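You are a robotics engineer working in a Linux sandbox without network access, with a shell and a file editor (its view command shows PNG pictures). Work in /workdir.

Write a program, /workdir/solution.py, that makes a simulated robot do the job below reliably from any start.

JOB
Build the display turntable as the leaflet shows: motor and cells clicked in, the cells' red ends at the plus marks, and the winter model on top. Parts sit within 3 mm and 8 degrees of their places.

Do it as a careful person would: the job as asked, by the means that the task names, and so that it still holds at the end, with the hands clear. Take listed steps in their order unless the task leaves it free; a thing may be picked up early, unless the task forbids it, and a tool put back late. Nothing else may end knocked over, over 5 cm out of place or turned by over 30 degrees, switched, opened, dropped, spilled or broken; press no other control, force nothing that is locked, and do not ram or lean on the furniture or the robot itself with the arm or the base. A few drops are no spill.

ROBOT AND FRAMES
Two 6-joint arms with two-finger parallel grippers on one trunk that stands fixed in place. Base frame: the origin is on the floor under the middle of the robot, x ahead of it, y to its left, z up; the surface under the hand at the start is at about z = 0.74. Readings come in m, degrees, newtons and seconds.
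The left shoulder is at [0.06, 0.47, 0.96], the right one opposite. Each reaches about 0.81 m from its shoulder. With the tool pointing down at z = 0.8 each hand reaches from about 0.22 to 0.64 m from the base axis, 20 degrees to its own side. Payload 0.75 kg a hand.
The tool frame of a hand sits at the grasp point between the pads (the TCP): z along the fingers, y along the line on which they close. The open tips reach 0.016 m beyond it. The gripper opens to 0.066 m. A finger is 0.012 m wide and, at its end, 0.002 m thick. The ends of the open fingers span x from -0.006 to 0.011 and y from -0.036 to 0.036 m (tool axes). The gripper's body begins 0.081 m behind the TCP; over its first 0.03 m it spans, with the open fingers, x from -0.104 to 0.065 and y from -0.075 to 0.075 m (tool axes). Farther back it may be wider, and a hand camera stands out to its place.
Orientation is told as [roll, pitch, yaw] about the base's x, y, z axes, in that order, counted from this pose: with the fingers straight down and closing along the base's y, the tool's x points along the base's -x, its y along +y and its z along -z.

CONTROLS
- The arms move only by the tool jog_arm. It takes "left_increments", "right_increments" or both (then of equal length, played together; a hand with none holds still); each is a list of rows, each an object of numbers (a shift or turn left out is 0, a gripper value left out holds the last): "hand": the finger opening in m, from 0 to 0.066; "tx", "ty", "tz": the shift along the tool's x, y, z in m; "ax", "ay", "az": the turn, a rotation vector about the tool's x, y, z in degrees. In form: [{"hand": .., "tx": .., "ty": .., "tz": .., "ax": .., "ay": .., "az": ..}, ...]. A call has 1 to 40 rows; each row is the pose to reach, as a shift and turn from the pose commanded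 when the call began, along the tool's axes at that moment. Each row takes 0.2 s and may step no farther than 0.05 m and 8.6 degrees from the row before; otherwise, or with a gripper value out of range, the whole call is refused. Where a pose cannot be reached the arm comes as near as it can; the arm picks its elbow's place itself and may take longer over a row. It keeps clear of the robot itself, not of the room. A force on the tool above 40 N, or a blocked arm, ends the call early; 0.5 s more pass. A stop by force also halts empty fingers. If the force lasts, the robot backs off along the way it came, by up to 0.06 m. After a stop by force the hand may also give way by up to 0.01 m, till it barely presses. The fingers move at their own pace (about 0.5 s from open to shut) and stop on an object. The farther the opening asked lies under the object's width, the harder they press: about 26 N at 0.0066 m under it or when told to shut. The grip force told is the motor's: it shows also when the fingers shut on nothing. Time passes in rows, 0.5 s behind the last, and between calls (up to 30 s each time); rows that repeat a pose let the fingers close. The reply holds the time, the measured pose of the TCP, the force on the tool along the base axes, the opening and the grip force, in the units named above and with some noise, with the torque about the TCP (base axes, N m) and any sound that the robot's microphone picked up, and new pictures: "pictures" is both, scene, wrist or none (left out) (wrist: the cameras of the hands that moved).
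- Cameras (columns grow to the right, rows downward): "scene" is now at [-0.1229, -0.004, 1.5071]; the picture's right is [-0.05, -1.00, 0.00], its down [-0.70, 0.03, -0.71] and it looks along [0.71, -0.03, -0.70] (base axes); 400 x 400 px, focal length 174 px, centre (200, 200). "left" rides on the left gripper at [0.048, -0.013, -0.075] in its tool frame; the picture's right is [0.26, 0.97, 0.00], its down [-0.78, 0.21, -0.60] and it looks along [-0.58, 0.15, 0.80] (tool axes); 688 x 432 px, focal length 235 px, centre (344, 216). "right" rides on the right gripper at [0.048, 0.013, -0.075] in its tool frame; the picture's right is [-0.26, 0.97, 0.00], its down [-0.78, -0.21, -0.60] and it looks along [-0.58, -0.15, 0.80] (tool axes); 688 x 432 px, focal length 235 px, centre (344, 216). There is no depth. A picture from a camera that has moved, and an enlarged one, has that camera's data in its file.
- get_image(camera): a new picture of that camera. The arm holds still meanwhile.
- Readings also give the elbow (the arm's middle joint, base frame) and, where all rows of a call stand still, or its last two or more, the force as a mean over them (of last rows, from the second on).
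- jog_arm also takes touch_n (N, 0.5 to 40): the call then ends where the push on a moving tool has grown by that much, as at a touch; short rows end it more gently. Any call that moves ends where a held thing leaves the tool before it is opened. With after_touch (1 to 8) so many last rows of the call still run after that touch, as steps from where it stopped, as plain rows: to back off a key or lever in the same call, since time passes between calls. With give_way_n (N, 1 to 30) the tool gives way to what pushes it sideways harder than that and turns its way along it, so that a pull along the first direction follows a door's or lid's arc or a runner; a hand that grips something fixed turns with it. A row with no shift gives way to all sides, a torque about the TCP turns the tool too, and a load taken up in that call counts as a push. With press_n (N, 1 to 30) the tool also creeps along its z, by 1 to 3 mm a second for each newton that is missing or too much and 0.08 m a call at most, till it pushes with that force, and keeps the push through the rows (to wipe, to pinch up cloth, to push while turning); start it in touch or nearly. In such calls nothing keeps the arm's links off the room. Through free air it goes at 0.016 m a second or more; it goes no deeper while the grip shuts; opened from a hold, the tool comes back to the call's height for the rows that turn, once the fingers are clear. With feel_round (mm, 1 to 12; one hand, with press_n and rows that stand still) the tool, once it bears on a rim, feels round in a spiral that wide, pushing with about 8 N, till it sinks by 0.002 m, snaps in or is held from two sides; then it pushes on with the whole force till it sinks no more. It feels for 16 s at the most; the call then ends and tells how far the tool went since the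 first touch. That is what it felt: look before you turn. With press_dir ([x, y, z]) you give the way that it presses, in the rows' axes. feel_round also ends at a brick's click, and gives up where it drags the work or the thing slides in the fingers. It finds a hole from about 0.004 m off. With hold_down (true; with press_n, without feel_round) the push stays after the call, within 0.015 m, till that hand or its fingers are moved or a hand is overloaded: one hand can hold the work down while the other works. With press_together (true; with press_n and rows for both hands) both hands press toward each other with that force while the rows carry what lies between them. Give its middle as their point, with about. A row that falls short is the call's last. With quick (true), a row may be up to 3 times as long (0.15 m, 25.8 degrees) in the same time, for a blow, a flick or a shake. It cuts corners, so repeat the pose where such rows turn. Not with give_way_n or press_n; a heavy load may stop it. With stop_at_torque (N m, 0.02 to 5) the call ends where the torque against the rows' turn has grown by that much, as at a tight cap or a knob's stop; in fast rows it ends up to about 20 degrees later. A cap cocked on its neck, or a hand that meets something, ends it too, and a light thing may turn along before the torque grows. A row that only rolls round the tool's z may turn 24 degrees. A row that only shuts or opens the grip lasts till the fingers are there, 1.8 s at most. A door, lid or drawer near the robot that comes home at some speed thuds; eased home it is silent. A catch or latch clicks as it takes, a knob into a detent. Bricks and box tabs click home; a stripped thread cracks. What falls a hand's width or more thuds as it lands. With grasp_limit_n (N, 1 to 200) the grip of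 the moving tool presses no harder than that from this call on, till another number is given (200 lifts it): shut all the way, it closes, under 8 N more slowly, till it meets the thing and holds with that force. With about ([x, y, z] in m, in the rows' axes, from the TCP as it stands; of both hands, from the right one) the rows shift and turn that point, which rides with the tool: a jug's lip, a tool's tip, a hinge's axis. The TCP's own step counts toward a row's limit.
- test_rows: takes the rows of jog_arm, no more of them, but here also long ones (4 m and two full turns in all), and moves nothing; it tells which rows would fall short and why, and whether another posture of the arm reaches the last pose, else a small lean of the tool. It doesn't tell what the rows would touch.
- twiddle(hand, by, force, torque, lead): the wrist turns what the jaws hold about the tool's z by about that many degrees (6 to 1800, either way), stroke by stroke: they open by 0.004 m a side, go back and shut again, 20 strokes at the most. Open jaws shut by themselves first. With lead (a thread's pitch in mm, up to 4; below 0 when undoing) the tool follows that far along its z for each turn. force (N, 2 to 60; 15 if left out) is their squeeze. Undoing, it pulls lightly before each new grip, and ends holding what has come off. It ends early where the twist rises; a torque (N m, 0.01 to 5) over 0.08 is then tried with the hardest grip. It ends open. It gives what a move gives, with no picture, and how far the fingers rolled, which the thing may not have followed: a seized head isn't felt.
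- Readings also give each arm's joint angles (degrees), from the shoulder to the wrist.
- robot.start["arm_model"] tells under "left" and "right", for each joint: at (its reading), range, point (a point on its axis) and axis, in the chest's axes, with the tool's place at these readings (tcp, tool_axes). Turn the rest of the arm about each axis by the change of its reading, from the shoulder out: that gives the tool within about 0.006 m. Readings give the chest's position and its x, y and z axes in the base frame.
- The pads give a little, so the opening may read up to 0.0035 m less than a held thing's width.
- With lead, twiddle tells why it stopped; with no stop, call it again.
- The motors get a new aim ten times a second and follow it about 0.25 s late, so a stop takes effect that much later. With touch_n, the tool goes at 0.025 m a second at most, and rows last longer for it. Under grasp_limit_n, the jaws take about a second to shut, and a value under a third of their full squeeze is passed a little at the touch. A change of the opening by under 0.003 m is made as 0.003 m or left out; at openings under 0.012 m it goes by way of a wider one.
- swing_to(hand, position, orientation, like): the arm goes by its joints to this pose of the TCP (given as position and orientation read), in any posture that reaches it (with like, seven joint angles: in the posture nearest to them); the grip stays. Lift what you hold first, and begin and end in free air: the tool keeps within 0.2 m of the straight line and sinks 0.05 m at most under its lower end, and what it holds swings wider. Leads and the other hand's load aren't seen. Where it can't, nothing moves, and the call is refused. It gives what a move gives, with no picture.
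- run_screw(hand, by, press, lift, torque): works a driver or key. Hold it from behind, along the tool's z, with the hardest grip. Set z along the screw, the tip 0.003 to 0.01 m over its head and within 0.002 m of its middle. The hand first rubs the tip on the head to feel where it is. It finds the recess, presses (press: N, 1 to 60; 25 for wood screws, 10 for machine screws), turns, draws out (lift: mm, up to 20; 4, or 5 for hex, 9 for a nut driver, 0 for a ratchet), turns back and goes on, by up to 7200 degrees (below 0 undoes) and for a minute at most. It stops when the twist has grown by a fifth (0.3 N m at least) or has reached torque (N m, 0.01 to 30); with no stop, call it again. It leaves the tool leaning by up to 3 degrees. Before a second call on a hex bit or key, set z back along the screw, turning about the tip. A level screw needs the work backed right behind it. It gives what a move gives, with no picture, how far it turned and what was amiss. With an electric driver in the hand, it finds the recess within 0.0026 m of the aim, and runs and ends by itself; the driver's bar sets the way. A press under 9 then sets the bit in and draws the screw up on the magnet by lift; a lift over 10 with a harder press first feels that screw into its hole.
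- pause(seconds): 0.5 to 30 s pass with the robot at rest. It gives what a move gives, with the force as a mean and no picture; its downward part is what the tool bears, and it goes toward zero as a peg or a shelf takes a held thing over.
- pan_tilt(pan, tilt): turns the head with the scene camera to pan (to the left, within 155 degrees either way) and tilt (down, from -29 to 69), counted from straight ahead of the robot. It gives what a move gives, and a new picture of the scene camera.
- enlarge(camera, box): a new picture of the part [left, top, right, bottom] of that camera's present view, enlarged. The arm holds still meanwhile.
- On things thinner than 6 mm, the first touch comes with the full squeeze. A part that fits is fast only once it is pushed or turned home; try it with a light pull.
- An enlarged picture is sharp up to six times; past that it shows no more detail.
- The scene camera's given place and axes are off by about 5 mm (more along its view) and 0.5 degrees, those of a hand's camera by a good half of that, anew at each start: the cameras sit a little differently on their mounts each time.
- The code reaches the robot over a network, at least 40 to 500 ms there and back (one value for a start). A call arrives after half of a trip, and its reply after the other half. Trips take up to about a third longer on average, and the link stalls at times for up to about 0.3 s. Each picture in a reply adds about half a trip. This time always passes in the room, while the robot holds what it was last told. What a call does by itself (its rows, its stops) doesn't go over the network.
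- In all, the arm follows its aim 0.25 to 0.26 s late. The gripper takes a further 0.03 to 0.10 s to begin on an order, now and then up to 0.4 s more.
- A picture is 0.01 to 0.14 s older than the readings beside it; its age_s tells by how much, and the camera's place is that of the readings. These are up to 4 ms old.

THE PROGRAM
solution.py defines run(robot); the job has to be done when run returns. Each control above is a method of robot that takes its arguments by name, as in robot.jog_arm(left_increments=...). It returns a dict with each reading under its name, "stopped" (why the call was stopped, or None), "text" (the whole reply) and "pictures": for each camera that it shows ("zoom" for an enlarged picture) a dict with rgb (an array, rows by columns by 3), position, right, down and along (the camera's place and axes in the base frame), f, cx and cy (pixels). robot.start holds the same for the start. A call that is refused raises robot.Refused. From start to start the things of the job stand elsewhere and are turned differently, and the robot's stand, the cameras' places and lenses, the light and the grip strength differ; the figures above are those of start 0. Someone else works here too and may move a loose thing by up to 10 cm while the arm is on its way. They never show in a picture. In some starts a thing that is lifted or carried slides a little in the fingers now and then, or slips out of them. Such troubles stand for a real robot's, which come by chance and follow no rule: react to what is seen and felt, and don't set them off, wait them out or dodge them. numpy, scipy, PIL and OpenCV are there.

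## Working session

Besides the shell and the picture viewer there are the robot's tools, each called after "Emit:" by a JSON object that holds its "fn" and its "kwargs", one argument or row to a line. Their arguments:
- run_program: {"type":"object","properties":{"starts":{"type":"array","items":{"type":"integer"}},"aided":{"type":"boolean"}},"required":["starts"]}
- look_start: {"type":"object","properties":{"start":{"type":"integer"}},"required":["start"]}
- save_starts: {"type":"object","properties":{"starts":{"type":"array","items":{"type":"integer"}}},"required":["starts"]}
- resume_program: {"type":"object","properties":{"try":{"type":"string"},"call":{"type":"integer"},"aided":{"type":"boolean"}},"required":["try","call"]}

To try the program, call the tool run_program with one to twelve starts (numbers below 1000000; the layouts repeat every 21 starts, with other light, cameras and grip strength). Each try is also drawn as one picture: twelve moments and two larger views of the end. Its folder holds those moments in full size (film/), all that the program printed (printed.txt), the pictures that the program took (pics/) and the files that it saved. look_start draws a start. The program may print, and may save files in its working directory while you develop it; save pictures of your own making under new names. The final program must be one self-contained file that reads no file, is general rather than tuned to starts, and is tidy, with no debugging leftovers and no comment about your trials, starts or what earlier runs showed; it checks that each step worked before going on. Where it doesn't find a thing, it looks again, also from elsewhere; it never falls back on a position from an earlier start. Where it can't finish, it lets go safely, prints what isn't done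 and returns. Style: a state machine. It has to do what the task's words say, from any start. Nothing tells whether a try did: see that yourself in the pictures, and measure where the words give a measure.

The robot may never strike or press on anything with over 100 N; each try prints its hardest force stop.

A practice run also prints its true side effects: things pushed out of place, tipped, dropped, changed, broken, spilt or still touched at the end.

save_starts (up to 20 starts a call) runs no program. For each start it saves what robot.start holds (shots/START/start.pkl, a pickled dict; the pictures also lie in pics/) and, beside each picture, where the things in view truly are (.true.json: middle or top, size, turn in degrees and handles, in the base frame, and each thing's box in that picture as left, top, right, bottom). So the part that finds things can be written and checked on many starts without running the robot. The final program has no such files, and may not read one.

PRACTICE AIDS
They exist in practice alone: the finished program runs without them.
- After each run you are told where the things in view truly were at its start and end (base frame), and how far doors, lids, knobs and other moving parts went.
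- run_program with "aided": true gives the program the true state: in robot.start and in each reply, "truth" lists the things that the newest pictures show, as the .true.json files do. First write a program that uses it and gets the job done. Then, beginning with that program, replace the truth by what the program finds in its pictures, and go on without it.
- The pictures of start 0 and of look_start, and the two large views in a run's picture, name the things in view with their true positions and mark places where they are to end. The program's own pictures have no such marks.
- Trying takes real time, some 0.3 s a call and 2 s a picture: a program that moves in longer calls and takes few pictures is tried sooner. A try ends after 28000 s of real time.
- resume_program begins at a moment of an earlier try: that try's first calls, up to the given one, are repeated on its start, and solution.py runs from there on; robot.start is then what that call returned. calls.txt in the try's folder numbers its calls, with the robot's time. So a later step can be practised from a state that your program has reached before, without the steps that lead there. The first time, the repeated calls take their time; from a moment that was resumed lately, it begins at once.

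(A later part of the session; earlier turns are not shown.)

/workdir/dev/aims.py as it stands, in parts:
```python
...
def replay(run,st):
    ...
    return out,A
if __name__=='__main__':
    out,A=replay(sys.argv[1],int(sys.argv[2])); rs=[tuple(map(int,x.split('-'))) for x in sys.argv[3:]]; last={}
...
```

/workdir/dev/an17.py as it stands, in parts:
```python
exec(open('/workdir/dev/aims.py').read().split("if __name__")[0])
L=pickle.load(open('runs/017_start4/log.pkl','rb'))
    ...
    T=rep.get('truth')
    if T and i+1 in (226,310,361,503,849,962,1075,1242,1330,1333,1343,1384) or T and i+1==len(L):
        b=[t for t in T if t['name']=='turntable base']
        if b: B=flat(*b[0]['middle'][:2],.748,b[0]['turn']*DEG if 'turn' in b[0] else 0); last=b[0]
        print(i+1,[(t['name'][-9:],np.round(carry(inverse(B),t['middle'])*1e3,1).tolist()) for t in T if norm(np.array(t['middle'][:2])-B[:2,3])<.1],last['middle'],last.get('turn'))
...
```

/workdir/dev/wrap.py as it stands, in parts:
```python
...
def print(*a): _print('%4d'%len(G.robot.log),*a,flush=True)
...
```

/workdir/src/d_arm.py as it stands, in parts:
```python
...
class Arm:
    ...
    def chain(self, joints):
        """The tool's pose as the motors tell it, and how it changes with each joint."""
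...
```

```bash
cd /workdir; python3 -c "
import pickle
L=pickle.load(open('runs/017_start4/log.pkl','rb'))
print(L[1332][2]['truth'][:3])"
```

```text
[{'name': 'turntable base', 'centre': [0.394, 0.102, 0.768], 'size': [0.184, 0.186, 0.056], 'yaw': -50.0, 'tilt': 0, 'foot_top_z': [0.74, 0.796]}, {'name': 'small gear', 'centre': [0.399, 0.149, 0.773], 'size': [0.034, 0.034, 0.013], 'yaw': 179.0, 'tilt': 1, 'foot_top_z': [0.766, 0.779]}, {'name': 'large gear', 'centre': [0.395, 0.102, 0.772], 'size': [0.056, 0.056, 0.013], 'yaw': -125.0, 'tilt': 0, 'foot_top_z': [0.766, 0.779]}]
```

```bash
cd /workdir; sed -i "s/'middle'/'centre'/g; s/'turn'/'yaw'/g" dev/an17.py; sed -i "s/np.round(carry(inverse(B),t\['centre'\])\*1e3,1).tolist())/np.round(carry(inverse(B),t['centre'])*1e3,1).tolist(),t['tilt'],t['foot_top_z'])/; s/(226,310,361,503,849,962,1075,1242,1330,1333,1343,1384)/(361,503,962,1333)/" dev/an17.py; python3 dev/an17.py; python3 -c "
import pickle
L=pickle.load(open('runs/017_start4/log.pkl','rb'))
p=None
for i,(n,k,r) in enumerate(L):
    for t in r.get('truth') or []:
        if t['name']=='turntable base':
            c=(t['centre'],t['yaw'])
            if p is None or max(abs(a-b) for a,b in zip(c[0],p[0]))>.0025 or abs(c[1]-p[1])>2: print(i+1,c,t['tilt']); p=c
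        if t['name']=='turntable platter' and i>1620: q=t
print(q)"
```

```text
361 [('able base', [0.0, 0.0, 20.0], 0, [0.74, 0.796]), ('all motor', [-57.0, 34.0, 12.0], 0, [0.748, 0.772]), ('reen cell', [0.0, -29.0, 9.0], 9, [0.749, 0.765]), ('reen cell', [1.0, -59.0, 9.0], 144, [0.747, 0.767])] [0.328, 0.039, 0.768] -90.0
503 [('able base', [0.0, 0.0, 20.0], 0, [0.74, 0.796]), ('all motor', [-56.9, 34.3, 13.0], 0, [0.749, 0.773]), ('reen cell', [0.0, -29.2, 9.0], 10, [0.749, 0.765]), ('reen cell', [-0.6, -59.2, 9.0], 145, [0.747, 0.767])] [0.392, 0.106, 0.768] -52.0
962 [('able base', [0.0, 0.0, 20.0], 0, [0.74, 0.796]), ('mall gear', [-32.7, 34.5, 25.0], 1, [0.766, 0.779]), ('arge gear', [1.2, 1.6, 24.0], 0, [0.766, 0.779]), ('all motor', [-56.9, 34.3, 13.0], 0, [0.749, 0.773]), ('reen cell', [0.6, -28.4, 9.0], 10, [0.749, 0.765]), ('reen cell', [0.8, -59.0, 9.0], 146, [0.747, 0.767])] [0.39, 0.107, 0.768] -52.0
1333 [('able base', [0.0, 0.0, 20.0], 0, [0.74, 0.796]), ('mall gear', [-32.8, 34.0, 25.0], 1, [0.766, 0.779]), ('arge gear', [0.6, 0.8, 24.0], 0, [0.766, 0.779]), ('ge roller', [0.8, 72.5, 27.0], 45, [0.762, 0.788]), ('ge roller', [-63.0, -34.6, 27.0], 45, [0.762, 0.788]), ('ge roller', [62.7, -35.7, 27.0], 27, [0.763, 0.787]), ('all motor', [-57.6, 34.0, 13.0], 0, [0.749, 0.773]), ('reen cell', [0.4, -29.1, 9.0], 11, [0.749, 0.766]), ('reen cell', [0.2, -58.9, 9.0], 146, [0.747, 0.767])] [0.394, 0.102, 0.768] -50.0
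1633 [('able base', [0.0, 0.0, 20.0], 0, [0.74, 0.796]), ('mall gear', [-32.8, 34.0, 25.0], 1, [0.766, 0.779]), ('arge gear', [0.6, 0.8, 24.0], 0, [0.766, 0.779]), ('ge roller', [-0.0, 73.1, 27.0], 45, [0.762, 0.788]), ('ge roller', [-63.0, -34.6, 27.0], 45, [0.762, 0.788]), ('ge roller', [62.7, -35.7, 27.0], 27, [0.763, 0.787]), ('e platter', [-0.1, 1.4, 36.0], 0, [0.766, 0.803]), ('all motor', [-57.6, 34.0, 13.0], 0, [0.749, 0.773]), ('reen cell', [-0.4, -28.4, 9.0], 11, [0.749, 0.766]), ('reen cell', [0.2, -58.9, 9.0], 146, [0.747, 0.767])] [0.394, 0.102, 0.768] -50.0
{'name': 'turntable base', 'centre': [0.394, 0.102, 0.768], 'size': [0.184, 0.186, 0.056], 'yaw': -50.0, 'tilt': 0, 'foot_top_z': [0.74, 0.796]}
0 [-99.0,-3.0) 0.17±0.60 n13 [-3.0,-1.0) -0.08±0.11 n4 [-1.0,-0.5) -0.39±0.18 n30 [-0.5,-0.2) -0.16±0.14 n71 [-0.2,0.2) -0.01±0.10 n242 [0.2,0.5) 0.15±0.12 n60 [0.5,1.0) 0.16±0.12 n17 [1.0,3.0) 0.09±0.19 n4 [3.0,99.0) 0.02±0.18 n13
2 [-99.0,-3.0) -0.67±0.36 n17 [-3.0,-1.0) -0.59±0.29 n27 [-1.0,-0.5) -0.37±0.22 n29 [-0.5,-0.2) -0.24±0.12 n21 [-0.2,0.2) 0.01±0.09 n277 [0.2,0.5) 0.22±0.17 n36 [0.5,1.0) 0.16±0.16 n9 [1.0,3.0) 0.30±0.27 n20 [3.0,99.0) 0.02±0.68 n18
3 [-99.0,-3.0) -0.26±0.24 n13 [-3.0,-1.0) -0.07±0.34 n3 [-1.0,-0.5) -0.26±0.26 n37 [-0.5,-0.2) -0.16±0.19 n65 [-0.2,0.2) -0.01±0.17 n228 [0.2,0.5) 0.15±0.20 n62 [0.5,1.0) 0.24±0.18 n18 [1.0,3.0) 0.29±0.23 n16 [3.0,99.0) 0.18±0.41 n12
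4 [-99.0,-3.0) -0.04±0.25 n29 [-3.0,-1.0) -0.15±0.32 n38 [-1.0,-0.5) -0.16±0.24 n62 [-0.5,-0.2) -0.08±0.21 n72 [-0.2,0.2) 0.02±0.21 n66 [0.2,0.5) 0.19±0.19 n49 [0.5,1.0) 0.35±0.23 n71 [1.0,3.0) 0.38±0.32 n28 [3.0,99.0) 0.33±0.26 n39
5 [-99.0,-3.0) -0.28±0.41 n14 [-3.0,-1.0) -0.19±0.27 n18 [-1.0,-0.5) -0.26±0.37 n40 [-0.5,-0.2) -0.17±0.20 n42 [-0.2,0.2) -0.00±0.20 n182 [0.2,0.5) 0.13±0.21 n79 [0.5,1.0) 0.30±0.31 n45 [1.0,3.0) 0.16±0.41 n8 [3.0,99.0) 0.37±0.48 n20
1 ([0.468, -0.015, 0.768], -93.0) 0
79 ([0.465, -0.018, 0.768], -93.0) 0
80 ([0.464, -0.021, 0.769], -92.0) 1
81 ([0.464, -0.024, 0.77], -92.0) 1
83 ([0.462, -0.03, 0.785], -91.0) 4
84 ([0.462, -0.035, 0.793], -91.0) 6
85 ([0.462, -0.041, 0.797], -91.0) 7
86 ([0.464, -0.044, 0.803], -91.0) 8
87 ([0.444, -0.041, 0.771], -91.0) 2
90 ([0.444, -0.042, 0.768], -90.0) 0
123 ([0.446, -0.039, 0.78], -90.0) 0
124 ([0.446, -0.04, 0.799], -90.0) 2
125 ([0.45, -0.037, 0.814], -89.0) 1
126 ([0.324, 0.035, 0.785], -89.0) 3
127 ([0.331, 0.033, 0.773], -90.0) 1
128 ([0.327, 0.035, 0.771], -90.0) 1
133 ([0.327, 0.037, 0.775], -90.0) 1
138 ([0.326, 0.037, 0.769], -90.0) 1
388 ([0.327, 0.037, 0.775], -90.0) 4
389 ([0.327, 0.039, 0.793], -88.0) 18
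391 ([0.332, 0.036, 0.794], -83.0) 18
392 ([0.335, 0.043, 0.778], -85.0) 7
396 ([0.333, 0.042, 0.794], -83.0) 19
397 ([0.395, 0.104, 0.788], -52.0) 14
398 ([0.389, 0.11, 0.768], -51.0) 0
403 ([0.392, 0.106, 0.768], -52.0) 0
1195 ([0.394, 0.103, 0.768], -51.0) 0
{'name': 'turntable platter', 'centre': [0.395, 0.103, 0.784], 'size': [0.182, 0.182, 0.037], 'yaw': 176.0, 'tilt': 0, 'foot_top_z': [0.766, 0.803]}
```

```bash
cd /workdir; python3 dev/aims.py 017 4 72-87 120-128 | cut -c1-210; python3 -c "
import pickle
L=pickle.load(open('runs/017_start4/log.pkl','rb'))
for i in list(range(76,88))+[122,123,124,125,126]:
    r=L[i][2]; print(i+1,r.get('right_position'),r.get('right_joint angles'),r.get('right_wrist_torque'))"
```

```text
72 r 2 daim -0.00 -1.48  0.00 -0.29 -0.67 -0.00 | dq  0.03 -0.00 -0.03 -0.29 -0.27 -0.08 | lag  0.11 -2.21 -0.21 -0.00 -0.47 -0.05 | F [-2.1, -1.1, -1.8] q [49. 54. 56. -4. 54.  2.]
73 r 2 daim -0.03 -0.11  0.00  0.29  0.01  0.25 | dq  0.02 -0.15  0.27  0.40 -0.32 -0.01 | lag  0.06 -2.17 -0.48 -0.12 -0.14  0.21 | F [7.2, 8.3, -1.6] q [49. 54. 56. -3. 54.  2.]
74 r 2 daim -0.05 -0.18  0.00 -0.22 -0.02  0.03 | dq  0.00 -0.08  0.11 -0.22 -0.14  0.04 | lag  0.00 -2.27 -0.60 -0.12 -0.02  0.20 | F [4.3, 5.0, -2.5]
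75 r 2 daim -0.06 -0.13 -0.00 -0.01 -0.00  0.02 | dq  0.01 -0.05 -0.29  0.02  0.44 -0.02 | lag -0.07 -2.35 -0.31 -0.14 -0.46  0.24 | F [-2.3, -1.7, -2.5]
76 r 2 daim -0.17  0.11 -0.00  0.00 -0.14 -0.00 | dq -0.20 -0.02 -0.34 -0.02 -0.35  0.03 | lag -0.04 -2.22  0.03 -0.12 -0.26  0.20 | F [4.8, 5.6, -1.0]
77 r 2 daim  0.32  0.00 -0.00  0.00  1.08  0.01 | dq  0.12 -0.01  0.01 -0.09  0.81  0.04 | lag  0.15 -2.20  0.01 -0.02  0.02  0.17 | F [2.7, 3.6, -2.0]
78 r 1 daim -0.00 -0.00  0.00  0.00 -0.00 -0.00 | dq  0.00 -0.03  0.02 -0.09  0.13  0.34 | lag  0.15 -2.17 -0.01  0.07 -0.10 -0.17 | F [2.3, 1.1, 0.1]
79 r 2 daim  0.00 -1.87 -1.55 -0.26  1.66 -0.01 | dq  0.06 -0.12  0.03 -0.17  1.09  0.00 | lag  0.09 -3.92 -1.59 -0.03  0.46 -0.18 | F [3.7, 4.1, -6.0]
80 r 2 daim -0.00 -0.36 -0.16 -0.30  0.95 -0.00 | dq -0.02  0.02 -0.39 -0.23  1.17 -0.15 | lag  0.11 -4.30 -1.35 -0.10  0.25 -0.03 | F [3.9, 4.9, -6.4]
81 r 2 daim -0.00 -0.14 -0.54 -0.39  0.92 -0.04 | dq  0.01 -0.04 -0.16 -0.46  0.90 -0.09 | lag  0.10 -4.39 -1.73 -0.02  0.27  0.02 | F [5.1, 5.5, -6.6]
82 r 2 daim -0.00 -0.24 -0.31 -0.67  0.71 -0.05 | dq  0.06 -0.19 -0.15 -0.45  0.83 -0.16 | lag  0.04 -4.44 -1.89 -0.24  0.15  0.12 | F [7.1, 7.1, -13.1]
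83 r 6 daim  0.00 -2.33 -2.08 -0.49  4.92 -0.50 | dq -0.01  0.00 -2.86 -0.45  5.01 -0.69 | lag  0.05 -6.78 -1.11 -0.28  0.06  0.31 | F [11.1, 13.0, -15.6]
84 r 4 daim -0.00  1.16 -2.46 -0.59  3.59 -0.65 | dq  0.02 -0.02 -1.65 -0.72  3.25 -0.18 | lag  0.03 -5.60 -1.92 -0.15  0.40 -0.16 | F [9.4, 10.6, -14.2]
85 r 3 daim -0.00  0.61 -1.28 -0.88  2.36 -0.17 | dq  0.01 -0.07 -0.66 -0.98  1.92 -0.03 | lag  0.02 -4.93 -2.55 -0.05  0.84 -0.31 | F [7.9, 9.0, -12.8]
86 r 3 daim -0.00  0.21 -0.43 -1.17  1.50 -0.05 | dq -0.02 -0.08 -1.08 -0.85  1.84 -0.15 | lag  0.04 -4.63 -1.90 -0.37  0.50 -0.20 | F [5.2, 6.9, -12.1]
87 r 6 daim  2.18  3.71 10.53 -1.93 -8.08  7.07 | dq  2.22 -0.92  8.62 -2.30 -7.58  6.87 | lag  0.00  0.00  0.00  0.00  0.00  0.00 | F [-5.1, -5.9, -0.3]
120 r 3 daim  0.00  2.57 -1.05 -0.02  1.85  0.00 | dq -0.02  0.80 -0.10 -0.03  1.10 -0.06 | lag  0.49 -0.42  0.69  0.14 -0.45  0.94 | F [-5.1, -5.8, 0.4] q [49. 52. 59. -3. 62. -1.]
121 r 2 daim -0.00 -0.00 -0.10  0.02 -0.84  0.00 | dq  0.02 -0.03 -0.22  0.12 -0.15 -0.03 | lag  0.47 -0.39  0.81  0.04 -1.13  0.97 | F [-5.2, -6.8, 0.2] q [49. 52. 58. -3. 62. -1.]
122 r 1 daim  0.00 -0.00  0.00  0.00  0.00 -0.00 | dq -0.04  0.00 -0.01 -0.11 -0.09  0.01 | lag  0.51 -0.39  0.82  0.14 -1.04  0.96 | F [-0.9, -3.1, 1.7]
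123 r 2 daim -0.06 -3.53 -2.40 -0.19  2.49 -0.41 | dq  0.03 -0.03 -2.34 -0.00  2.65 -0.49 | lag  0.42 -3.88  0.76 -0.04 -1.20  1.04 | F [1.9, 2.3, -10.2]
124 r 5 daim  0.00 -1.36 -3.96 -0.02  5.59 -0.49 | dq -0.00 -0.16 -3.52  0.05  5.07 -0.26 | lag  0.43 -5.08  0.32 -0.10 -0.68  0.81 | F [6.5, 8.1, -12.3]
125 r 3 daim  0.00  1.07 -2.77 -0.06  2.65 -0.26 | dq -0.12 -0.11 -2.90  0.12  2.68 -0.67 | lag  0.54 -3.91  0.45 -0.28 -0.71  1.23 | F [1.6, 2.8, -10.0]
126 r 5 daim 14.90 -0.33  4.51 -2.46 -4.19 16.24 | dq 15.15  0.28  5.34 -2.60 -4.00 15.95 | lag  0.30 -4.52 -0.38 -0.15 -0.90  1.52 | F [4.4, 10.1, -13.3]
127 r 1 daim -0.57  0.18  3.14  0.20 -3.99  0.15 | dq -0.75  0.01  2.55 -0.09 -4.10  0.40 | lag  0.48 -4.34  0.20  0.14 -0.79  1.27 | F [8.5, 17.5, -13.2]
128 r 4 daim  0.57  0.65 -0.08 -0.00 -0.41  0.02 | dq  0.47 -0.07  0.57 -0.03 -0.78  0.34 | lag  0.58 -3.62 -0.44  0.17 -0.41  0.95 | F [6.2, 11.7, -11.7]
77 [0.4679, -0.01, 0.7989] [49.4, 53.6, 0.0, 55.8, -3.6, 54.7, 2.5] [0.14, -0.06, -0.01]
78 [0.4678, -0.0105, 0.799] [49.4, 53.6, 0.0, 55.8, -3.7, 54.9, 2.9] [0.26, -0.17, -0.05]
79 [0.4655, -0.0131, 0.7991] [49.4, 53.5, 0.0, 55.7, -3.8, 56.1, 2.8] [0.23, -0.12, -0.01]
80 [0.465, -0.0153, 0.8002] [49.4, 53.5, 0.0, 55.4, -4.1, 57.1, 2.7] [0.14, -0.12, 0.04]
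81 [0.4647, -0.0178, 0.8009] [49.5, 53.4, 0.0, 55.3, -4.6, 58.1, 2.7] [0.17, -0.08, 0.01]
82 [0.4644, -0.0195, 0.8032] [49.5, 53.4, 0.0, 54.8, -5.0, 59.1, 2.4] [0.02, -0.06, -0.01]
83 [0.4641, -0.0232, 0.8161] [49.5, 53.3, 0.0, 52.2, -5.4, 63.9, 1.8] [0.1, -0.08, 0.01]
84 [0.4639, -0.0273, 0.8239] [49.5, 53.2, 0.0, 50.6, -6.1, 67.1, 1.5] [0.14, -0.07, 0.01]
85 [0.4643, -0.032, 0.8277] [49.5, 53.2, 0.0, 50.0, -7.1, 69.0, 1.5] [0.15, -0.08, 0.02]
86 [0.466, -0.035, 0.8341] [49.5, 53.1, 0.0, 48.8, -8.0, 71.0, 1.4] [0.19, -0.05, 0.04]
87 [0.4452, -0.0333, 0.8006] [51.7, 52.2, 0.0, 57.5, -10.2, 63.4, 8.2] [0.35, 0.11, -0.02]
88 [0.4458, -0.0337, 0.7998] [51.6, 52.3, 0.0, 57.3, -10.2, 63.5, 8.1] [0.43, 0.18, 0.01]
123 [0.4489, -0.0334, 0.81] [49.2, 51.7, 0.0, 56.0, -2.8, 64.7, -1.2] [0.05, -0.11, 0.01]
124 [0.4491, -0.0335, 0.8287] [49.2, 51.6, 0.0, 52.4, -2.8, 69.9, -1.4] [0.08, -0.18, -0.03]
125 [0.4526, -0.0309, 0.8447] [49.1, 51.5, 0.0, 49.4, -2.8, 72.6, -2.0] [0.09, -0.14, 0.01]
126 [0.3265, 0.0422, 0.8148] [64.2, 51.8, 0.0, 54.8, -5.4, 68.6, 14.0] [-0.02, -0.05, 0.0]
127 [0.3335, 0.0399, 0.8025] [63.5, 51.7, 0.0, 57.5, -5.4, 64.5, 14.3] [-0.11, 0.0, -0.02]
```

```bash
cd /workdir/runs/017_start4; awk '($1>=337 && $1<=362)||($1>=465 && $1<=504)||($1>=1500 && $1<=1565)' printed.txt | cut -c1-420 | grep -v -e "    base" -e "SURVEY" -e "RECOVER" -e CHOOSE; cd /workdir; python3 - <<'E'
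import pickle,glob,json
for s in range(21):
    f=glob.glob(f'shots/{s}/pics/*scene*.true.json')
    if not f: continue
    T=json.load(open(f[0])); T=T if isinstance(T,list) else list(T.values())[0]
    print(s,[(t['name'][-5:],t.get('centre',t.get('middle'))[:2],t.get('yaw')) for t in T if t['name'][-4:] in('base','odel','flet')])
E
```

```text
 337     held motor 0.69 mm[0.88 0.13 -0.49] deg[0.4 1.2 0.0] gap 22.4
 351     sink mm[0.14 -0.06 -0.60] deg[0.5 0.5 0.2] F [-6.1  8.2 16.2] | -1.8,1.3,17.3 -1.7,0.8,17.1 0.1,-0.3,17.0 0.3,-2.2,14.0 -0.7,0.2,11.5 1.2,-1.6,8.9 -0.3,0.2,7.2 1.3,-1.5,5.5 -0.5,-0.2,3.1 0.2,0.6,0.0 0.2,0.5,-0.5 0.0,-0.1,-0.4 0.1,-0.1,-0.6
 352     press 8 dz 0.2 F [ 1.2 -2.2  8.8]
 353     press 14 dz -0.1 F [ 1.1 -1.  11.2]
 354       HEARD snap
 354     press 22 dz -1.0 F [ 3.6 -4.8 17.1]
 358 CHECK t=532/476
 361     sits motor False 0.71 mm[2.03 -0.66 -3.36] deg[-1.9 -4.0 -0.5]
 361 check: the motor does not sit in its place
 465     held motor 0.66 mm[-0.88 -0.00 0.63] deg[0.3 -1.7 -0.0] gap 22.8
 469     held motor 0.70 mm[-0.52 -0.04 0.24] deg[0.2 -1.2 -0.0] gap 22.8
 491     sink mm[0.69 -0.51 -1.15] deg[-0.5 -0.2 0.1] F [-5.8  6.2 15.2] | -1.8,-1.6,13.9 -1.5,-0.9,14.3 -1.3,-0.9,14.3 -1.3,-0.9,14.3 -0.7,-0.2,14.3 0.1,-1.3,11.8 -0.8,-1.0,11.1 -0.9,-0.9,10.9 -1.2,-1.2,10.7 -1.7,-1.5,10.7 -1.6,-1.4,10.7 -1.6,-1.4,10.6 -1.4,-1.2,10.6 -0.9,0.3,7.3 -1.3,-1.2,4.9 0.5,-0.0,2.8 0.6,-0.0,2.7 0.6,-0.0,-0.4 0.6,-0.1,-0.5 0.7,-0.2,-0.7 0.7,-0.5,-1.1
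 492     press 8 dz 0.0 F [ 1.  -0.3 10.3]
 493     press 14 dz 0.1 F [ 3.6 -2.4 11.3]
 494     press 22 dz -0.2 F [ 5.2 -6.6 12.9]
 495     press 32 dz -1.2 F [ 7.5 -7.4 18. ]
 496     press 45 dz -0.3 F [ 11.2 -11.5  30.3]
 500 CHECK t=713/682
 503     sits motor True 0.75 mm[1.94 0.92 -1.86] deg[1.3 -2.2 1.7]
 503 FETCH t=714/685 large gear left seat cost 2.1 pitch -16 [568.1 154.9 737.7 | -1.2 4.5 1.2]
1502     sink mm[-1.92 2.43 0.85] deg[-0.4 1.4 0.7] F [-4.6 -1.7  1.6] | 18
1512 SEAT t=1892/2123
1516     held platter 1.00 mm[0.19 -0.22 0.56] deg[0.2 -0.1 -0.1] gap 35.4
1527     held platter 0.99 mm[-0.05 -0.08 0.02] deg[-0.1 0.1 0.0] gap 35.4
1536     held platter 1.00 mm[-0.03 -0.03 0.01] deg[-0.0 0.0 0.0] gap 35.4
1550     sink mm[1.14 -0.12 -3.20] deg[-0.1 -0.2 0.4] F [-4.4 -7.7  0. ] | 0.7,-0.0,29.8 1.7,1.4,27.2 0.1,-1.0,23.1 1.7,1.5,23.4 -0.0,-0.3,19.7 1.4,-0.1,17.3 1.4,0.7,16.0 0.7,-2.0,10.0 1.8,-0.4,7.3 1.1,0.9,5.0 0.7,-1.8,2.1 1.2,-0.5,1.8 1.5,-0.2,0.7 1.1,-0.1,-3.2
1553 CHECK t=1942/2181
1555     sits platter False 0.09 mm[0.26 -0.60 -4.86] deg[2.9 0.6 -1.0]
1555 check: the platter does not sit in its placeTraceback (most recent call last):
  File "<stdin>", line 6, in <module>
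TypeError: 'float' object is not iterable
```

```bash
cd /workdir; python3 -c "
import pickle
L=pickle.load(open('runs/017_start4/log.pkl','rb'))
for i in list(range(348,362))+list(range(385,400))+list(range(486,504)):
    n,k,r=L[i]; T={t['name']:t for t in r.get('truth') or []}; m=T.get('small motor'); b=T.get('turntable base')
    print(i+1,n[:3],m and (m['centre'],m['tilt'],m['yaw'],m['foot_top_z']),b and (b['centre'],b['tilt']),r.get('left_position'),r.get('left_contact_force'),r.get('left_finger_gap'),r.get('heard'))
" | cut -c1-220; python3 dev/aims.py 017 4 351-355 491-497 | cut -c1-200
```

```text
349 jog ([0.362, 0.096, 0.761], 1, -82.0, [0.749, 0.774]) ([0.328, 0.039, 0.768], 0) [0.3608, 0.0918, 0.7716] [-4.5, 6.8, 8.1] 0.0224 None
350 jog ([0.362, 0.096, 0.761], 1, -81.0, [0.749, 0.773]) ([0.328, 0.039, 0.768], 0) [0.3607, 0.0913, 0.7717] [-4.3, 6.3, 12.0] 0.0224 None
351 jog ([0.362, 0.096, 0.761], 1, -81.0, [0.749, 0.773]) ([0.328, 0.039, 0.768], 0) [0.3608, 0.0913, 0.7715] [-6.1, 8.2, 16.2] 0.0224 None
352 jog ([0.362, 0.096, 0.761], 1, -81.0, [0.749, 0.773]) ([0.328, 0.039, 0.768], 0) [0.3607, 0.0913, 0.7717] [1.2, -2.2, 8.8] 0.0224 None
353 jog ([0.362, 0.096, 0.761], 1, -81.0, [0.749, 0.773]) ([0.328, 0.039, 0.768], 0) [0.3606, 0.0914, 0.7716] [1.1, -1.0, 11.2] 0.0224 None
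354 jog ([0.362, 0.096, 0.76], 0, -81.0, [0.748, 0.772]) ([0.328, 0.039, 0.768], 0) [0.3605, 0.0917, 0.7706] [3.6, -4.8, 17.1] 0.0224 snap
355 jog ([0.362, 0.096, 0.76], 0, -81.0, [0.748, 0.772]) ([0.328, 0.039, 0.768], 0) [0.3604, 0.0917, 0.7708] [2.6, -4.2, 7.0] 0.0224 None
356 jog ([0.362, 0.096, 0.76], 0, -81.0, [0.748, 0.772]) ([0.328, 0.039, 0.768], 0) [0.3604, 0.0917, 0.7708] [0.4, -1.1, 5.4] 0.0224 None
357 jog ([0.362, 0.096, 0.76], 0, -81.0, [0.748, 0.772]) ([0.328, 0.039, 0.768], 0) [0.3602, 0.0916, 0.7709] [-1.8, 1.4, -0.4] 0.0306 None
358 jog ([0.362, 0.096, 0.76], 0, -81.0, [0.748, 0.772]) ([0.328, 0.039, 0.768], 0) [0.3615, 0.0902, 0.8189] [0.1, -0.1, -2.3] 0.0306 None
359 jog ([0.362, 0.096, 0.76], 0, -81.0, [0.748, 0.772]) ([0.328, 0.039, 0.768], 0) [0.3618, 0.0901, 0.8202] [0.3, 0.5, -3.1] 0.0656 None
360 get ([0.362, 0.096, 0.76], 0, -81.0, [0.748, 0.772]) ([0.328, 0.039, 0.768], 0) None None None None
361 enl ([0.362, 0.096, 0.76], 0, -81.0, [0.748, 0.772]) ([0.328, 0.039, 0.768], 0) None None None None
362 pau ([0.362, 0.096, 0.76], 0, -81.0, [0.748, 0.772]) ([0.328, 0.039, 0.768], 0) [0.3619, 0.0896, 0.8211] [1.4, 0.6, -2.6] 0.0656 None
386 jog ([0.362, 0.096, 0.76], 0, -81.0, [0.748, 0.772]) ([0.328, 0.039, 0.768], 0) [0.3608, 0.0914, 0.7724] [-1.1, 1.4, 1.7] 0.0354 None
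387 jog ([0.362, 0.096, 0.76], 0, -82.0, [0.748, 0.772]) ([0.328, 0.039, 0.768], 0) [0.3608, 0.0914, 0.7723] [-0.5, 0.8, 3.8] 0.0224 None
388 jog ([0.362, 0.095, 0.772], 4, -82.0, [0.758, 0.785]) ([0.327, 0.037, 0.775], 4) [0.3599, 0.0904, 0.784] [-0.7, -0.9, -9.2] 0.0224 None
389 jog ([0.36, 0.096, 0.806], 18, -80.0, [0.79, 0.822]) ([0.327, 0.039, 0.793], 18) [0.3576, 0.0909, 0.8186] [0.7, -1.0, -8.1] 0.0224 None
390 jog ([0.359, 0.096, 0.807], 19, -80.0, [0.791, 0.824]) ([0.326, 0.039, 0.794], 19) [0.357, 0.0908, 0.8201] [0.4, -1.4, -8.5] 0.0224 None
391 jog ([0.359, 0.096, 0.805], 18, -68.0, [0.789, 0.822]) ([0.332, 0.036, 0.794], 18) [0.3579, 0.0915, 0.8183] [2.8, -4.2, -8.3] 0.0224 None
392 jog ([0.365, 0.103, 0.777], 7, -68.0, [0.763, 0.791]) ([0.335, 0.043, 0.778], 7) [0.3642, 0.0983, 0.7899] [0.9, 0.8, -0.8] 0.0224 None
393 enl ([0.365, 0.103, 0.777], 7, -68.0, [0.763, 0.791]) ([0.335, 0.043, 0.778], 7) None None None None
394 get ([0.365, 0.103, 0.777], 7, -67.0, [0.763, 0.791]) ([0.335, 0.043, 0.778], 7) None None None None
395 pau ([0.365, 0.103, 0.776], 6, -67.0, [0.763, 0.79]) ([0.335, 0.043, 0.777], 6) [0.3641, 0.0984, 0.7894] [1.2, 0.9, -1.9] 0.0224 None
396 jog ([0.361, 0.103, 0.806], 19, -65.0, [0.79, 0.823]) ([0.333, 0.042, 0.794], 19) [0.36, 0.0975, 0.8193] [0.2, -1.0, -9.3] 0.0224 None
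397 jog ([0.39, 0.166, 0.807], 19, -23.0, [0.79, 0.823]) ([0.395, 0.104, 0.788], 14) [0.3903, 0.1642, 0.8212] [4.0, -4.1, -2.7] 0.0224 pop
398 jog ([0.396, 0.174, 0.772], 18, -22.0, [0.755, 0.788]) ([0.389, 0.11, 0.768], 0) [0.3972, 0.1725, 0.7858] [-3.8, 5.4, 12.7] 0.0224 None
399 jog ([0.396, 0.174, 0.771], 18, -22.0, [0.755, 0.788]) ([0.389, 0.11, 0.768], 0) [0.3977, 0.1726, 0.7854] [-10.5, 13.8, 28.7] 0.0224 None
400 jog ([0.396, 0.174, 0.771], 18, -22.0, [0.755, 0.788]) ([0.389, 0.11, 0.768], 0) [0.3977, 0.1726, 0.7853] [-14.1, 16.7, 26.7] 0.0224 None
487 jog ([0.384, 0.172, 0.764], 3, 0.0, [0.751, 0.777]) ([0.392, 0.106, 0.768], 0) [0.386, 0.1689, 0.7776] [-1.9, 3.5, 7.7] 0.0224 None
488 jog ([0.384, 0.172, 0.761], 3, 0.0, [0.749, 0.774]) ([0.392, 0.106, 0.768], 0) [0.386, 0.169, 0.7745] [-1.9, 2.2, 7.6] 0.0224 None
489 jog ([0.384, 0.172, 0.761], 2, 0.0, [0.749, 0.774]) ([0.392, 0.106, 0.768], 0) [0.386, 0.1689, 0.7744] [-1.9, 3.2, 8.4] 0.0224 None
490 jog ([0.384, 0.172, 0.761], 1, 0.0, [0.749, 0.774]) ([0.392, 0.106, 0.768], 0) [0.3861, 0.1688, 0.7742] [-2.3, 4.1, 10.4] 0.0224 None
491 jog ([0.384, 0.171, 0.761], 1, 0.0, [0.749, 0.773]) ([0.392, 0.106, 0.768], 0) [0.3861, 0.1685, 0.7738] [-5.8, 6.2, 15.2] 0.0224 None
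492 jog ([0.384, 0.171, 0.761], 1, 0.0, [0.749, 0.773]) ([0.392, 0.105, 0.768], 0) [0.3861, 0.1685, 0.7738] [1.0, -0.3, 10.3] 0.0224 None
493 jog ([0.384, 0.172, 0.761], 1, 0.0, [0.749, 0.773]) ([0.392, 0.105, 0.768], 0) [0.3858, 0.1688, 0.7739] [3.6, -2.4, 11.3] 0.0224 None
494 jog ([0.384, 0.172, 0.761], 0, 0.0, [0.749, 0.773]) ([0.392, 0.106, 0.768], 0) [0.3857, 0.169, 0.7737] [5.2, -6.6, 12.9] 0.0224 None
495 jog ([0.383, 0.172, 0.761], 1, 0.0, [0.749, 0.773]) ([0.392, 0.106, 0.768], 0) [0.3852, 0.1697, 0.7725] [7.5, -7.4, 18.0] 0.0224 None
496 jog ([0.384, 0.172, 0.761], 2, 0.0, [0.749, 0.774]) ([0.392, 0.106, 0.768], 0) [0.3852, 0.1701, 0.7722] [11.2, -11.5, 30.3] 0.0224 None
497 jog ([0.383, 0.172, 0.761], 2, 0.0, [0.749, 0.774]) ([0.392, 0.106, 0.768], 0) [0.3852, 0.1699, 0.7726] [2.7, -1.6, 7.8] 0.0224 None
498 jog ([0.384, 0.172, 0.761], 2, 0.0, [0.749, 0.774]) ([0.392, 0.106, 0.768], 0) [0.3852, 0.1699, 0.7726] [2.7, -2.4, 6.3] 0.0224 None
499 jog ([0.384, 0.172, 0.761], 0, 1.0, [0.749, 0.773]) ([0.392, 0.106, 0.768], 0) [0.385, 0.1702, 0.7727] [-1.1, 0.2, -0.6] 0.0303 None
500 jog ([0.384, 0.172, 0.761], 0, 1.0, [0.749, 0.773]) ([0.392, 0.106, 0.768], 0) [0.3829, 0.1676, 0.8199] [0.0, 0.2, -3.4] 0.0303 None
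501 jog ([0.384, 0.172, 0.761], 0, 1.0, [0.749, 0.773]) ([0.392, 0.106, 0.768], 0) [0.3834, 0.1678, 0.8203] [0.1, 0.3, -2.8] 0.066 None
502 get ([0.384, 0.172, 0.761], 0, 1.0, [0.749, 0.773]) ([0.392, 0.106, 0.768], 0) None None None None
503 enl ([0.384, 0.172, 0.761], 0, 1.0, [0.749, 0.773]) ([0.392, 0.106, 0.768], 0) None None None None
504 jog ([0.384, 0.172, 0.761], 0, 1.0, [0.749, 0.773]) ([0.392, 0.106, 0.768], 0) [0.5729, 0.1558, 0.8095] [-6.1, 4.1, 0.2] 0.066 None
351 l 2 daim  0.03  0.30  0.00 -0.45  0.05 -0.32 | dq -0.01  0.04 -0.02  0.00 -0.01 -0.21 | lag  0.05  1.45 -0.14 -0.60 -0.57 -0.04 | F [-6.1, 8.2, 16.2] q [ 51.  40.  86.   2.  52. -55.]
352 l 4 daim  0.03 -1.08  0.42  0.14  0.69  0.32 | dq  0.01 -0.03  0.02  0.00  0.02 -0.09 | lag  0.08  0.40  0.26 -0.45  0.10  0.37 | F [1.2, -2.2, 8.8] q [ 51.  40.  86.   2.  52. -55.]
353 l 4 daim  0.01  0.60  0.39 -0.12  0.05 -0.09 | dq  0.08 -0.07  0.16 -0.25 -0.20  0.23 | lag -0.00  1.07  0.49 -0.32  0.35  0.04 | F [1.1, -1.0, 11.2]
354 l 4 daim  0.08  0.77  0.65 -0.33 -0.14  0.23 | dq  0.01  0.03  0.18 -0.07 -0.29 -0.05 | lag  0.07  1.81  0.96 -0.59  0.50  0.33 | F [3.6, -4.8, 17.1]
355 l 1 daim -0.00 -1.28 -0.63  0.07 -0.09  0.00 | dq  0.01 -0.03  0.02 -0.00  0.01  0.01 | lag  0.06  0.56  0.31 -0.52  0.40  0.32 | F [2.6, -4.2, 7.0]
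491 l 2 daim -0.00  0.34  0.00  0.00  0.03 -0.00 | dq  0.02  0.08 -0.05  0.02 -0.03 -0.09 | lag  0.39  1.45 -0.22 -0.99 -0.25  0.92 | F [-5.8, 6.2, 15.2] q [ 42.  31. 104.   1.  37. -10.]
492 l 4 daim -0.37 -0.98  0.48  0.52  0.74 -0.52 | dq  0.01 -0.00  0.00 -0.05 -0.00  0.25 | lag  0.01  0.48  0.26 -0.42  0.49  0.15 | F [1.0, -0.3, 10.3] q [ 43.  31. 104.   1.  37. -10.]
493 l 4 daim  0.01  0.58  0.36 -0.10  0.25  0.25 | dq -0.19 -0.04  0.05  0.70  0.07 -0.75 | lag  0.21  1.09  0.57 -1.22  0.67  1.15 | F [3.6, -2.4, 11.3]
494 l 4 daim -0.19  0.73  0.53  0.51  0.39 -0.75 | dq -0.10  0.05 -0.06  0.32  0.15 -0.35 | lag  0.12  1.77  1.17 -1.03  0.92  0.75 | F [5.2, -6.6, 12.9]
495 l 4 daim -0.10  1.01  0.53  0.09  0.54 -0.35 | dq -0.06  0.14  0.03  0.14  0.05 -0.28 | lag  0.09  2.64  1.67 -1.08  1.41  0.68 | F [7.5, -7.4, 18.0]
496 l 4 daim -0.06  1.37  0.80 -0.13  0.53 -0.28 | dq -0.01  0.04 -0.01 -0.11  0.06  0.48 | lag  0.03  3.98  2.47 -1.10  1.88 -0.08 | F [11.2, -11.5, 30.3]
497 l 2 daim -0.00 -3.45 -2.19  0.58 -1.51  0.33 | dq -0.08 -0.06  0.02  0.37 -0.02 -0.38 | lag  0.11  0.59  0.26 -0.89  0.39  0.63 | F [2.7, -1.6, 7.8]
```

```bash
cd /workdir; cat > dev/an17b.py <<'E'
exec(open('/workdir/dev/aims.py').read().split("if __name__")[0])
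out,A=replay('017',4); a=A['left']
for i,s,rows,q,aim,rep in out:
    if s=='left' and (207<=i<=221 or 346<=i<=357 or 386<=i<=390 or 490<=i<=499):
        J=a.chain(q)[1]; tau=J.T@np.r_[rep['left_wrist_torque'],rep['left_contact_force']]
        print(i,'lag',np.degrees(aim-q),'tau',tau,'T',rep['left_wrist_torque'],'F',rep['left_contact_force'])
E
python3 dev/an17b.py
```

```text
207 lag [ 0.32 -0.32  0.18 -0.5  -0.67  0.31] tau [-0.26 -0.45  0.54  0.06  0.59  0.06] T [0.1, 0.07, 0.09] F [-0.9, 2.4, 2.1]
208 lag [ 0.19 -0.34  0.09 -0.47 -0.17  0.11] tau [-0.   -0.56 -0.01  0.11  0.1   0.06] T [-0.12, 0.07, 0.03] F [-0.6, 1.0, 1.4]
209 lag [ 0.5  -0.16  0.07 -0.45 -0.49  0.62] tau [ 0.06 -0.27 -0.06  0.05  0.1   0.01] T [0.09, 0.08, 0.03] F [-0.2, 0.0, 0.8]
210 lag [ 0.45 -0.23  0.08 -0.29 -0.42  0.47] tau [ 0.23 -0.08  0.72  0.17  0.52  0.02] T [0.08, 0.06, 0.04] F [-1.7, 2.0, 1.3]
211 lag [ 0.37 -0.04  0.11 -0.13 -1.08  0.39] tau [-0.02 -0.64  0.6   0.09  0.66  0.05] T [0.1, 0.03, 0.08] F [-1.6, 2.7, 2.7]
212 lag [ 0.41  0.05  0.05 -0.27 -0.88  0.61] tau [-0.15 -2.59  0.22 -0.08  1.05  0.  ] T [0.17, 0.02, 0.05] F [-2.3, 4.7, 7.6]
213 lag [ 0.39  0.02  0.1  -0.71 -1.15  0.91] tau [-0.53 -2.27  1.08 -0.03  1.54  0.05] T [0.16, 0.05, 0.09] F [-2.8, 7.1, 7.9]
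214 lag [ 0.37  0.14  0.12 -0.73 -1.2   0.94] tau [-0.16 -2.93  0.88  0.06  1.59  0.04] T [0.18, 0.1, 0.09] F [-3.7, 7.2, 9.5]
215 lag [ 0.2   0.22  0.11 -0.13 -1.1   0.36] tau [-0.36 -3.28  0.13 -0.07  1.21  0.05] T [0.15, 0.09, 0.09] F [-2.4, 5.6, 9.4]
216 lag [ 0.01 -0.09  0.09 -0.03 -1.01  0.25] tau [-0.46 -3.39 -0.56 -0.3   0.86  0.01] T [0.23, -0.05, 0.07] F [-1.1, 3.7, 8.8]
217 lag [ 0.01  0.12  0.15 -0.14 -1.31  0.8 ] tau [ 0.5  -6.26 -0.59 -0.2   1.66 -0.08] T [0.35, -0.03, 0.01] F [-5.1, 7.3, 16.8]
218 lag [ 0.05  0.43  0.22 -0.31 -1.35  0.74] tau [ 0.01 -4.9   0.6  -0.16  1.81 -0.08] T [-0.02, -0.09, -0.08] F [-5.1, 9.8, 14.2]
219 lag [-0.04  0.72  0.15 -0.31 -1.28  0.38] tau [ 0.56 -6.9  -0.24 -0.03  1.97  0.03] T [0.15, -0.02, 0.07] F [-6.6, 9.6, 18.8]
220 lag [ 0.09 -0.18  0.08 -0.31 -0.71  0.47] tau [ 0.68 -3.38 -0.45  0.08  0.72  0.01] T [0.09, 0.04, 0.03] F [-3.4, 3.3, 8.8]
221 lag [ 0.1  -0.17  0.05 -0.31 -0.71  0.47] tau [ 0.61 -3.15 -0.43  0.12  0.68  0.05] T [0.09, 0.05, 0.08] F [-3.2, 3.0, 8.2]
346 lag [-0.08  0.64 -0.13 -0.43  0.02 -0.01] tau [ 0.25 -1.09 -0.14  0.15  0.37  0.03] T [0.08, 0.13, 0.03] F [-1.2, 0.6, 3.0]
347 lag [-0.08  0.57 -0.08 -0.22  0.24  0.04] tau [-0.21 -0.77  0.1  -0.11  0.27 -0.03] T [-0.07, -0.08, -0.03] F [-0.8, 1.8, 2.1]
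348 lag [-0.06  0.55 -0.14 -0.4  -0.26  0.12] tau [ 0.09 -0.7   0.38  0.09  0.58  0.04] T [0.07, 0.09, 0.04] F [-1.7, 1.7, 2.6]
349 lag [-0.02  0.84 -0.19 -0.05 -0.55  0.21] tau [-0.31 -2.19  1.29 -0.21  1.79 -0.03] T [0.21, 0.05, -0.03] F [-4.5, 6.8, 8.1]
350 lag [ 0.01  1.18 -0.16 -0.14 -0.62  0.07] tau [-0.28 -4.13  0.19 -0.18  1.71  0.01] T [0.27, 0.05, 0.01] F [-4.3, 6.3, 12.0]
351 lag [ 0.05  1.45 -0.14 -0.6  -0.57 -0.04] tau [-0.23 -5.67  0.15 -0.03  2.22  0.07] T [0.21, 0.12, 0.07] F [-6.1, 8.2, 16.2]
352 lag [ 0.08  0.4   0.26 -0.45  0.1   0.37] tau [ 0.17 -4.54 -2.91  0.09 -0.35  0.04] T [0.17, 0.07, 0.04] F [1.2, -2.2, 8.8]
353 lag [-0.    1.07  0.49 -0.32  0.35  0.04] tau [-0.16 -5.71 -3.31 -0.02 -0.35  0.04] T [0.02, -0.05, 0.04] F [1.1, -1.0, 11.2]
354 lag [ 0.07  1.81  0.96 -0.59  0.5   0.33] tau [ 0.07 -9.24 -6.3   0.06 -1.11  0.01] T [0.15, 0.06, 0.01] F [3.6, -4.8, 17.1]
355 lag [ 0.06  0.56  0.31 -0.52  0.4   0.32] tau [ 0.27 -4.2  -3.46  0.07 -0.9   0.01] T [0.13, 0.01, 0.01] F [2.6, -4.2, 7.0]
356 lag [ 0.06  0.53  0.31 -0.52  0.4   0.32] tau [ 0.15 -2.9  -1.82  0.05 -0.33  0.03] T [-0.03, -0.1, 0.03] F [0.4, -1.1, 5.4]
357 lag [ 0.04  0.55  0.29 -0.52  0.39  0.29] tau [ 0.29  0.54  0.87  0.04  0.38 -0.03] T [-0.04, -0.06, -0.03] F [-1.8, 1.4, -0.4]
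386 lag [-0.08  0.46 -0.   -0.6  -0.12  0.01] tau [-0.02 -0.39  0.36  0.02  0.45  0.02] T [0.07, 0.07, 0.02] F [-1.1, 1.4, 1.7]
387 lag [-0.07  0.45  0.   -0.6  -0.12  0.22] tau [-0.1  -1.62 -0.53  0.04  0.22  0.05] T [0.02, 0.05, 0.05] F [-0.5, 0.8, 3.8]
388 lag [-0.28 -2.04 -0.38 -0.33  0.28  0.28] tau [ 0.52  4.26  2.05  0.06 -0.17  0.02] T [-0.03, -0.19, 0.02] F [-0.7, -0.9, -9.2]
389 lag [-0.26 -1.94 -0.9  -0.32  0.45  0.23] tau [-0.03  3.55  1.49 -0.06 -0.42  0.06] T [-0.08, -0.19, 0.06] F [0.7, -1.0, -8.1]
390 lag [-0.12 -1.89 -0.64 -0.41  0.43  0.25] tau [ 0.22  3.8   1.63  0.04 -0.38  0.04] T [-0.05, -0.11, 0.04] F [0.4, -1.4, -8.5]
490 lag [ 0.41  1.19 -0.27 -0.97 -0.31  0.83] tau [-0.64 -3.49 -0.33 -0.19  0.9  -0.  ] T [0.23, 0.2, 0.0] F [-2.3, 4.1, 10.4]
491 lag [ 0.39  1.45 -0.22 -0.99 -0.25  0.92] tau [-0.31 -5.14 -0.09 -0.04  1.3   0.04] T [0.03, 0.03, 0.04] F [-5.8, 6.2, 15.2]
492 lag [ 0.01  0.48  0.26 -0.42  0.49  0.15] tau [-0.18 -4.73 -2.82 -0.06 -0.45 -0.02] T [0.02, 0.01, -0.02] F [1.0, -0.3, 10.3]
493 lag [ 0.21  1.09  0.57 -1.22  0.67  1.15] tau [-0.23 -5.76 -4.39 -0.12 -1.1  -0.07] T [0.07, 0.01, -0.07] F [3.6, -2.4, 11.3]
494 lag [ 0.12  1.77  1.17 -1.03  0.92  0.75] tau [ 0.55 -7.43 -6.63  0.28 -2.13  0.03] T [-0.14, -0.09, 0.03] F [5.2, -6.6, 12.9]
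495 lag [ 0.09  2.64  1.67 -1.08  1.41  0.68] tau [  0.16 -10.04  -8.69   0.21  -2.64   0.  ] T [-0.14, -0.01, -0.01] F [7.5, -7.4, 18.0]
496 lag [ 0.03  3.98  2.47 -1.1   1.88 -0.08] tau [  0.28 -16.37 -13.7    0.51  -3.89   0.13] T [-0.16, 0.2, 0.1] F [11.2, -11.5, 30.3]
497 lag [ 0.11  0.59  0.26 -0.89  0.39  0.63] tau [-0.3  -3.86 -2.94  0.01 -0.65  0.02] T [0.07, 0.16, 0.01] F [2.7, -1.6, 7.8]
498 lag [ 0.1   0.53  0.25 -0.47  0.38  0.3 ] tau [-0.04 -3.44 -2.95  0.09 -0.85  0.02] T [-0.04, 0.07, 0.01] F [2.7, -2.4, 6.3]
499 lag [ 0.1   0.55  0.25 -0.44  0.26  0.28] tau [0.24 0.33 0.42 0.1  0.1  0.02] T [-0.1, -0.06, 0.02] F [-1.1, 0.2, -0.6]
```

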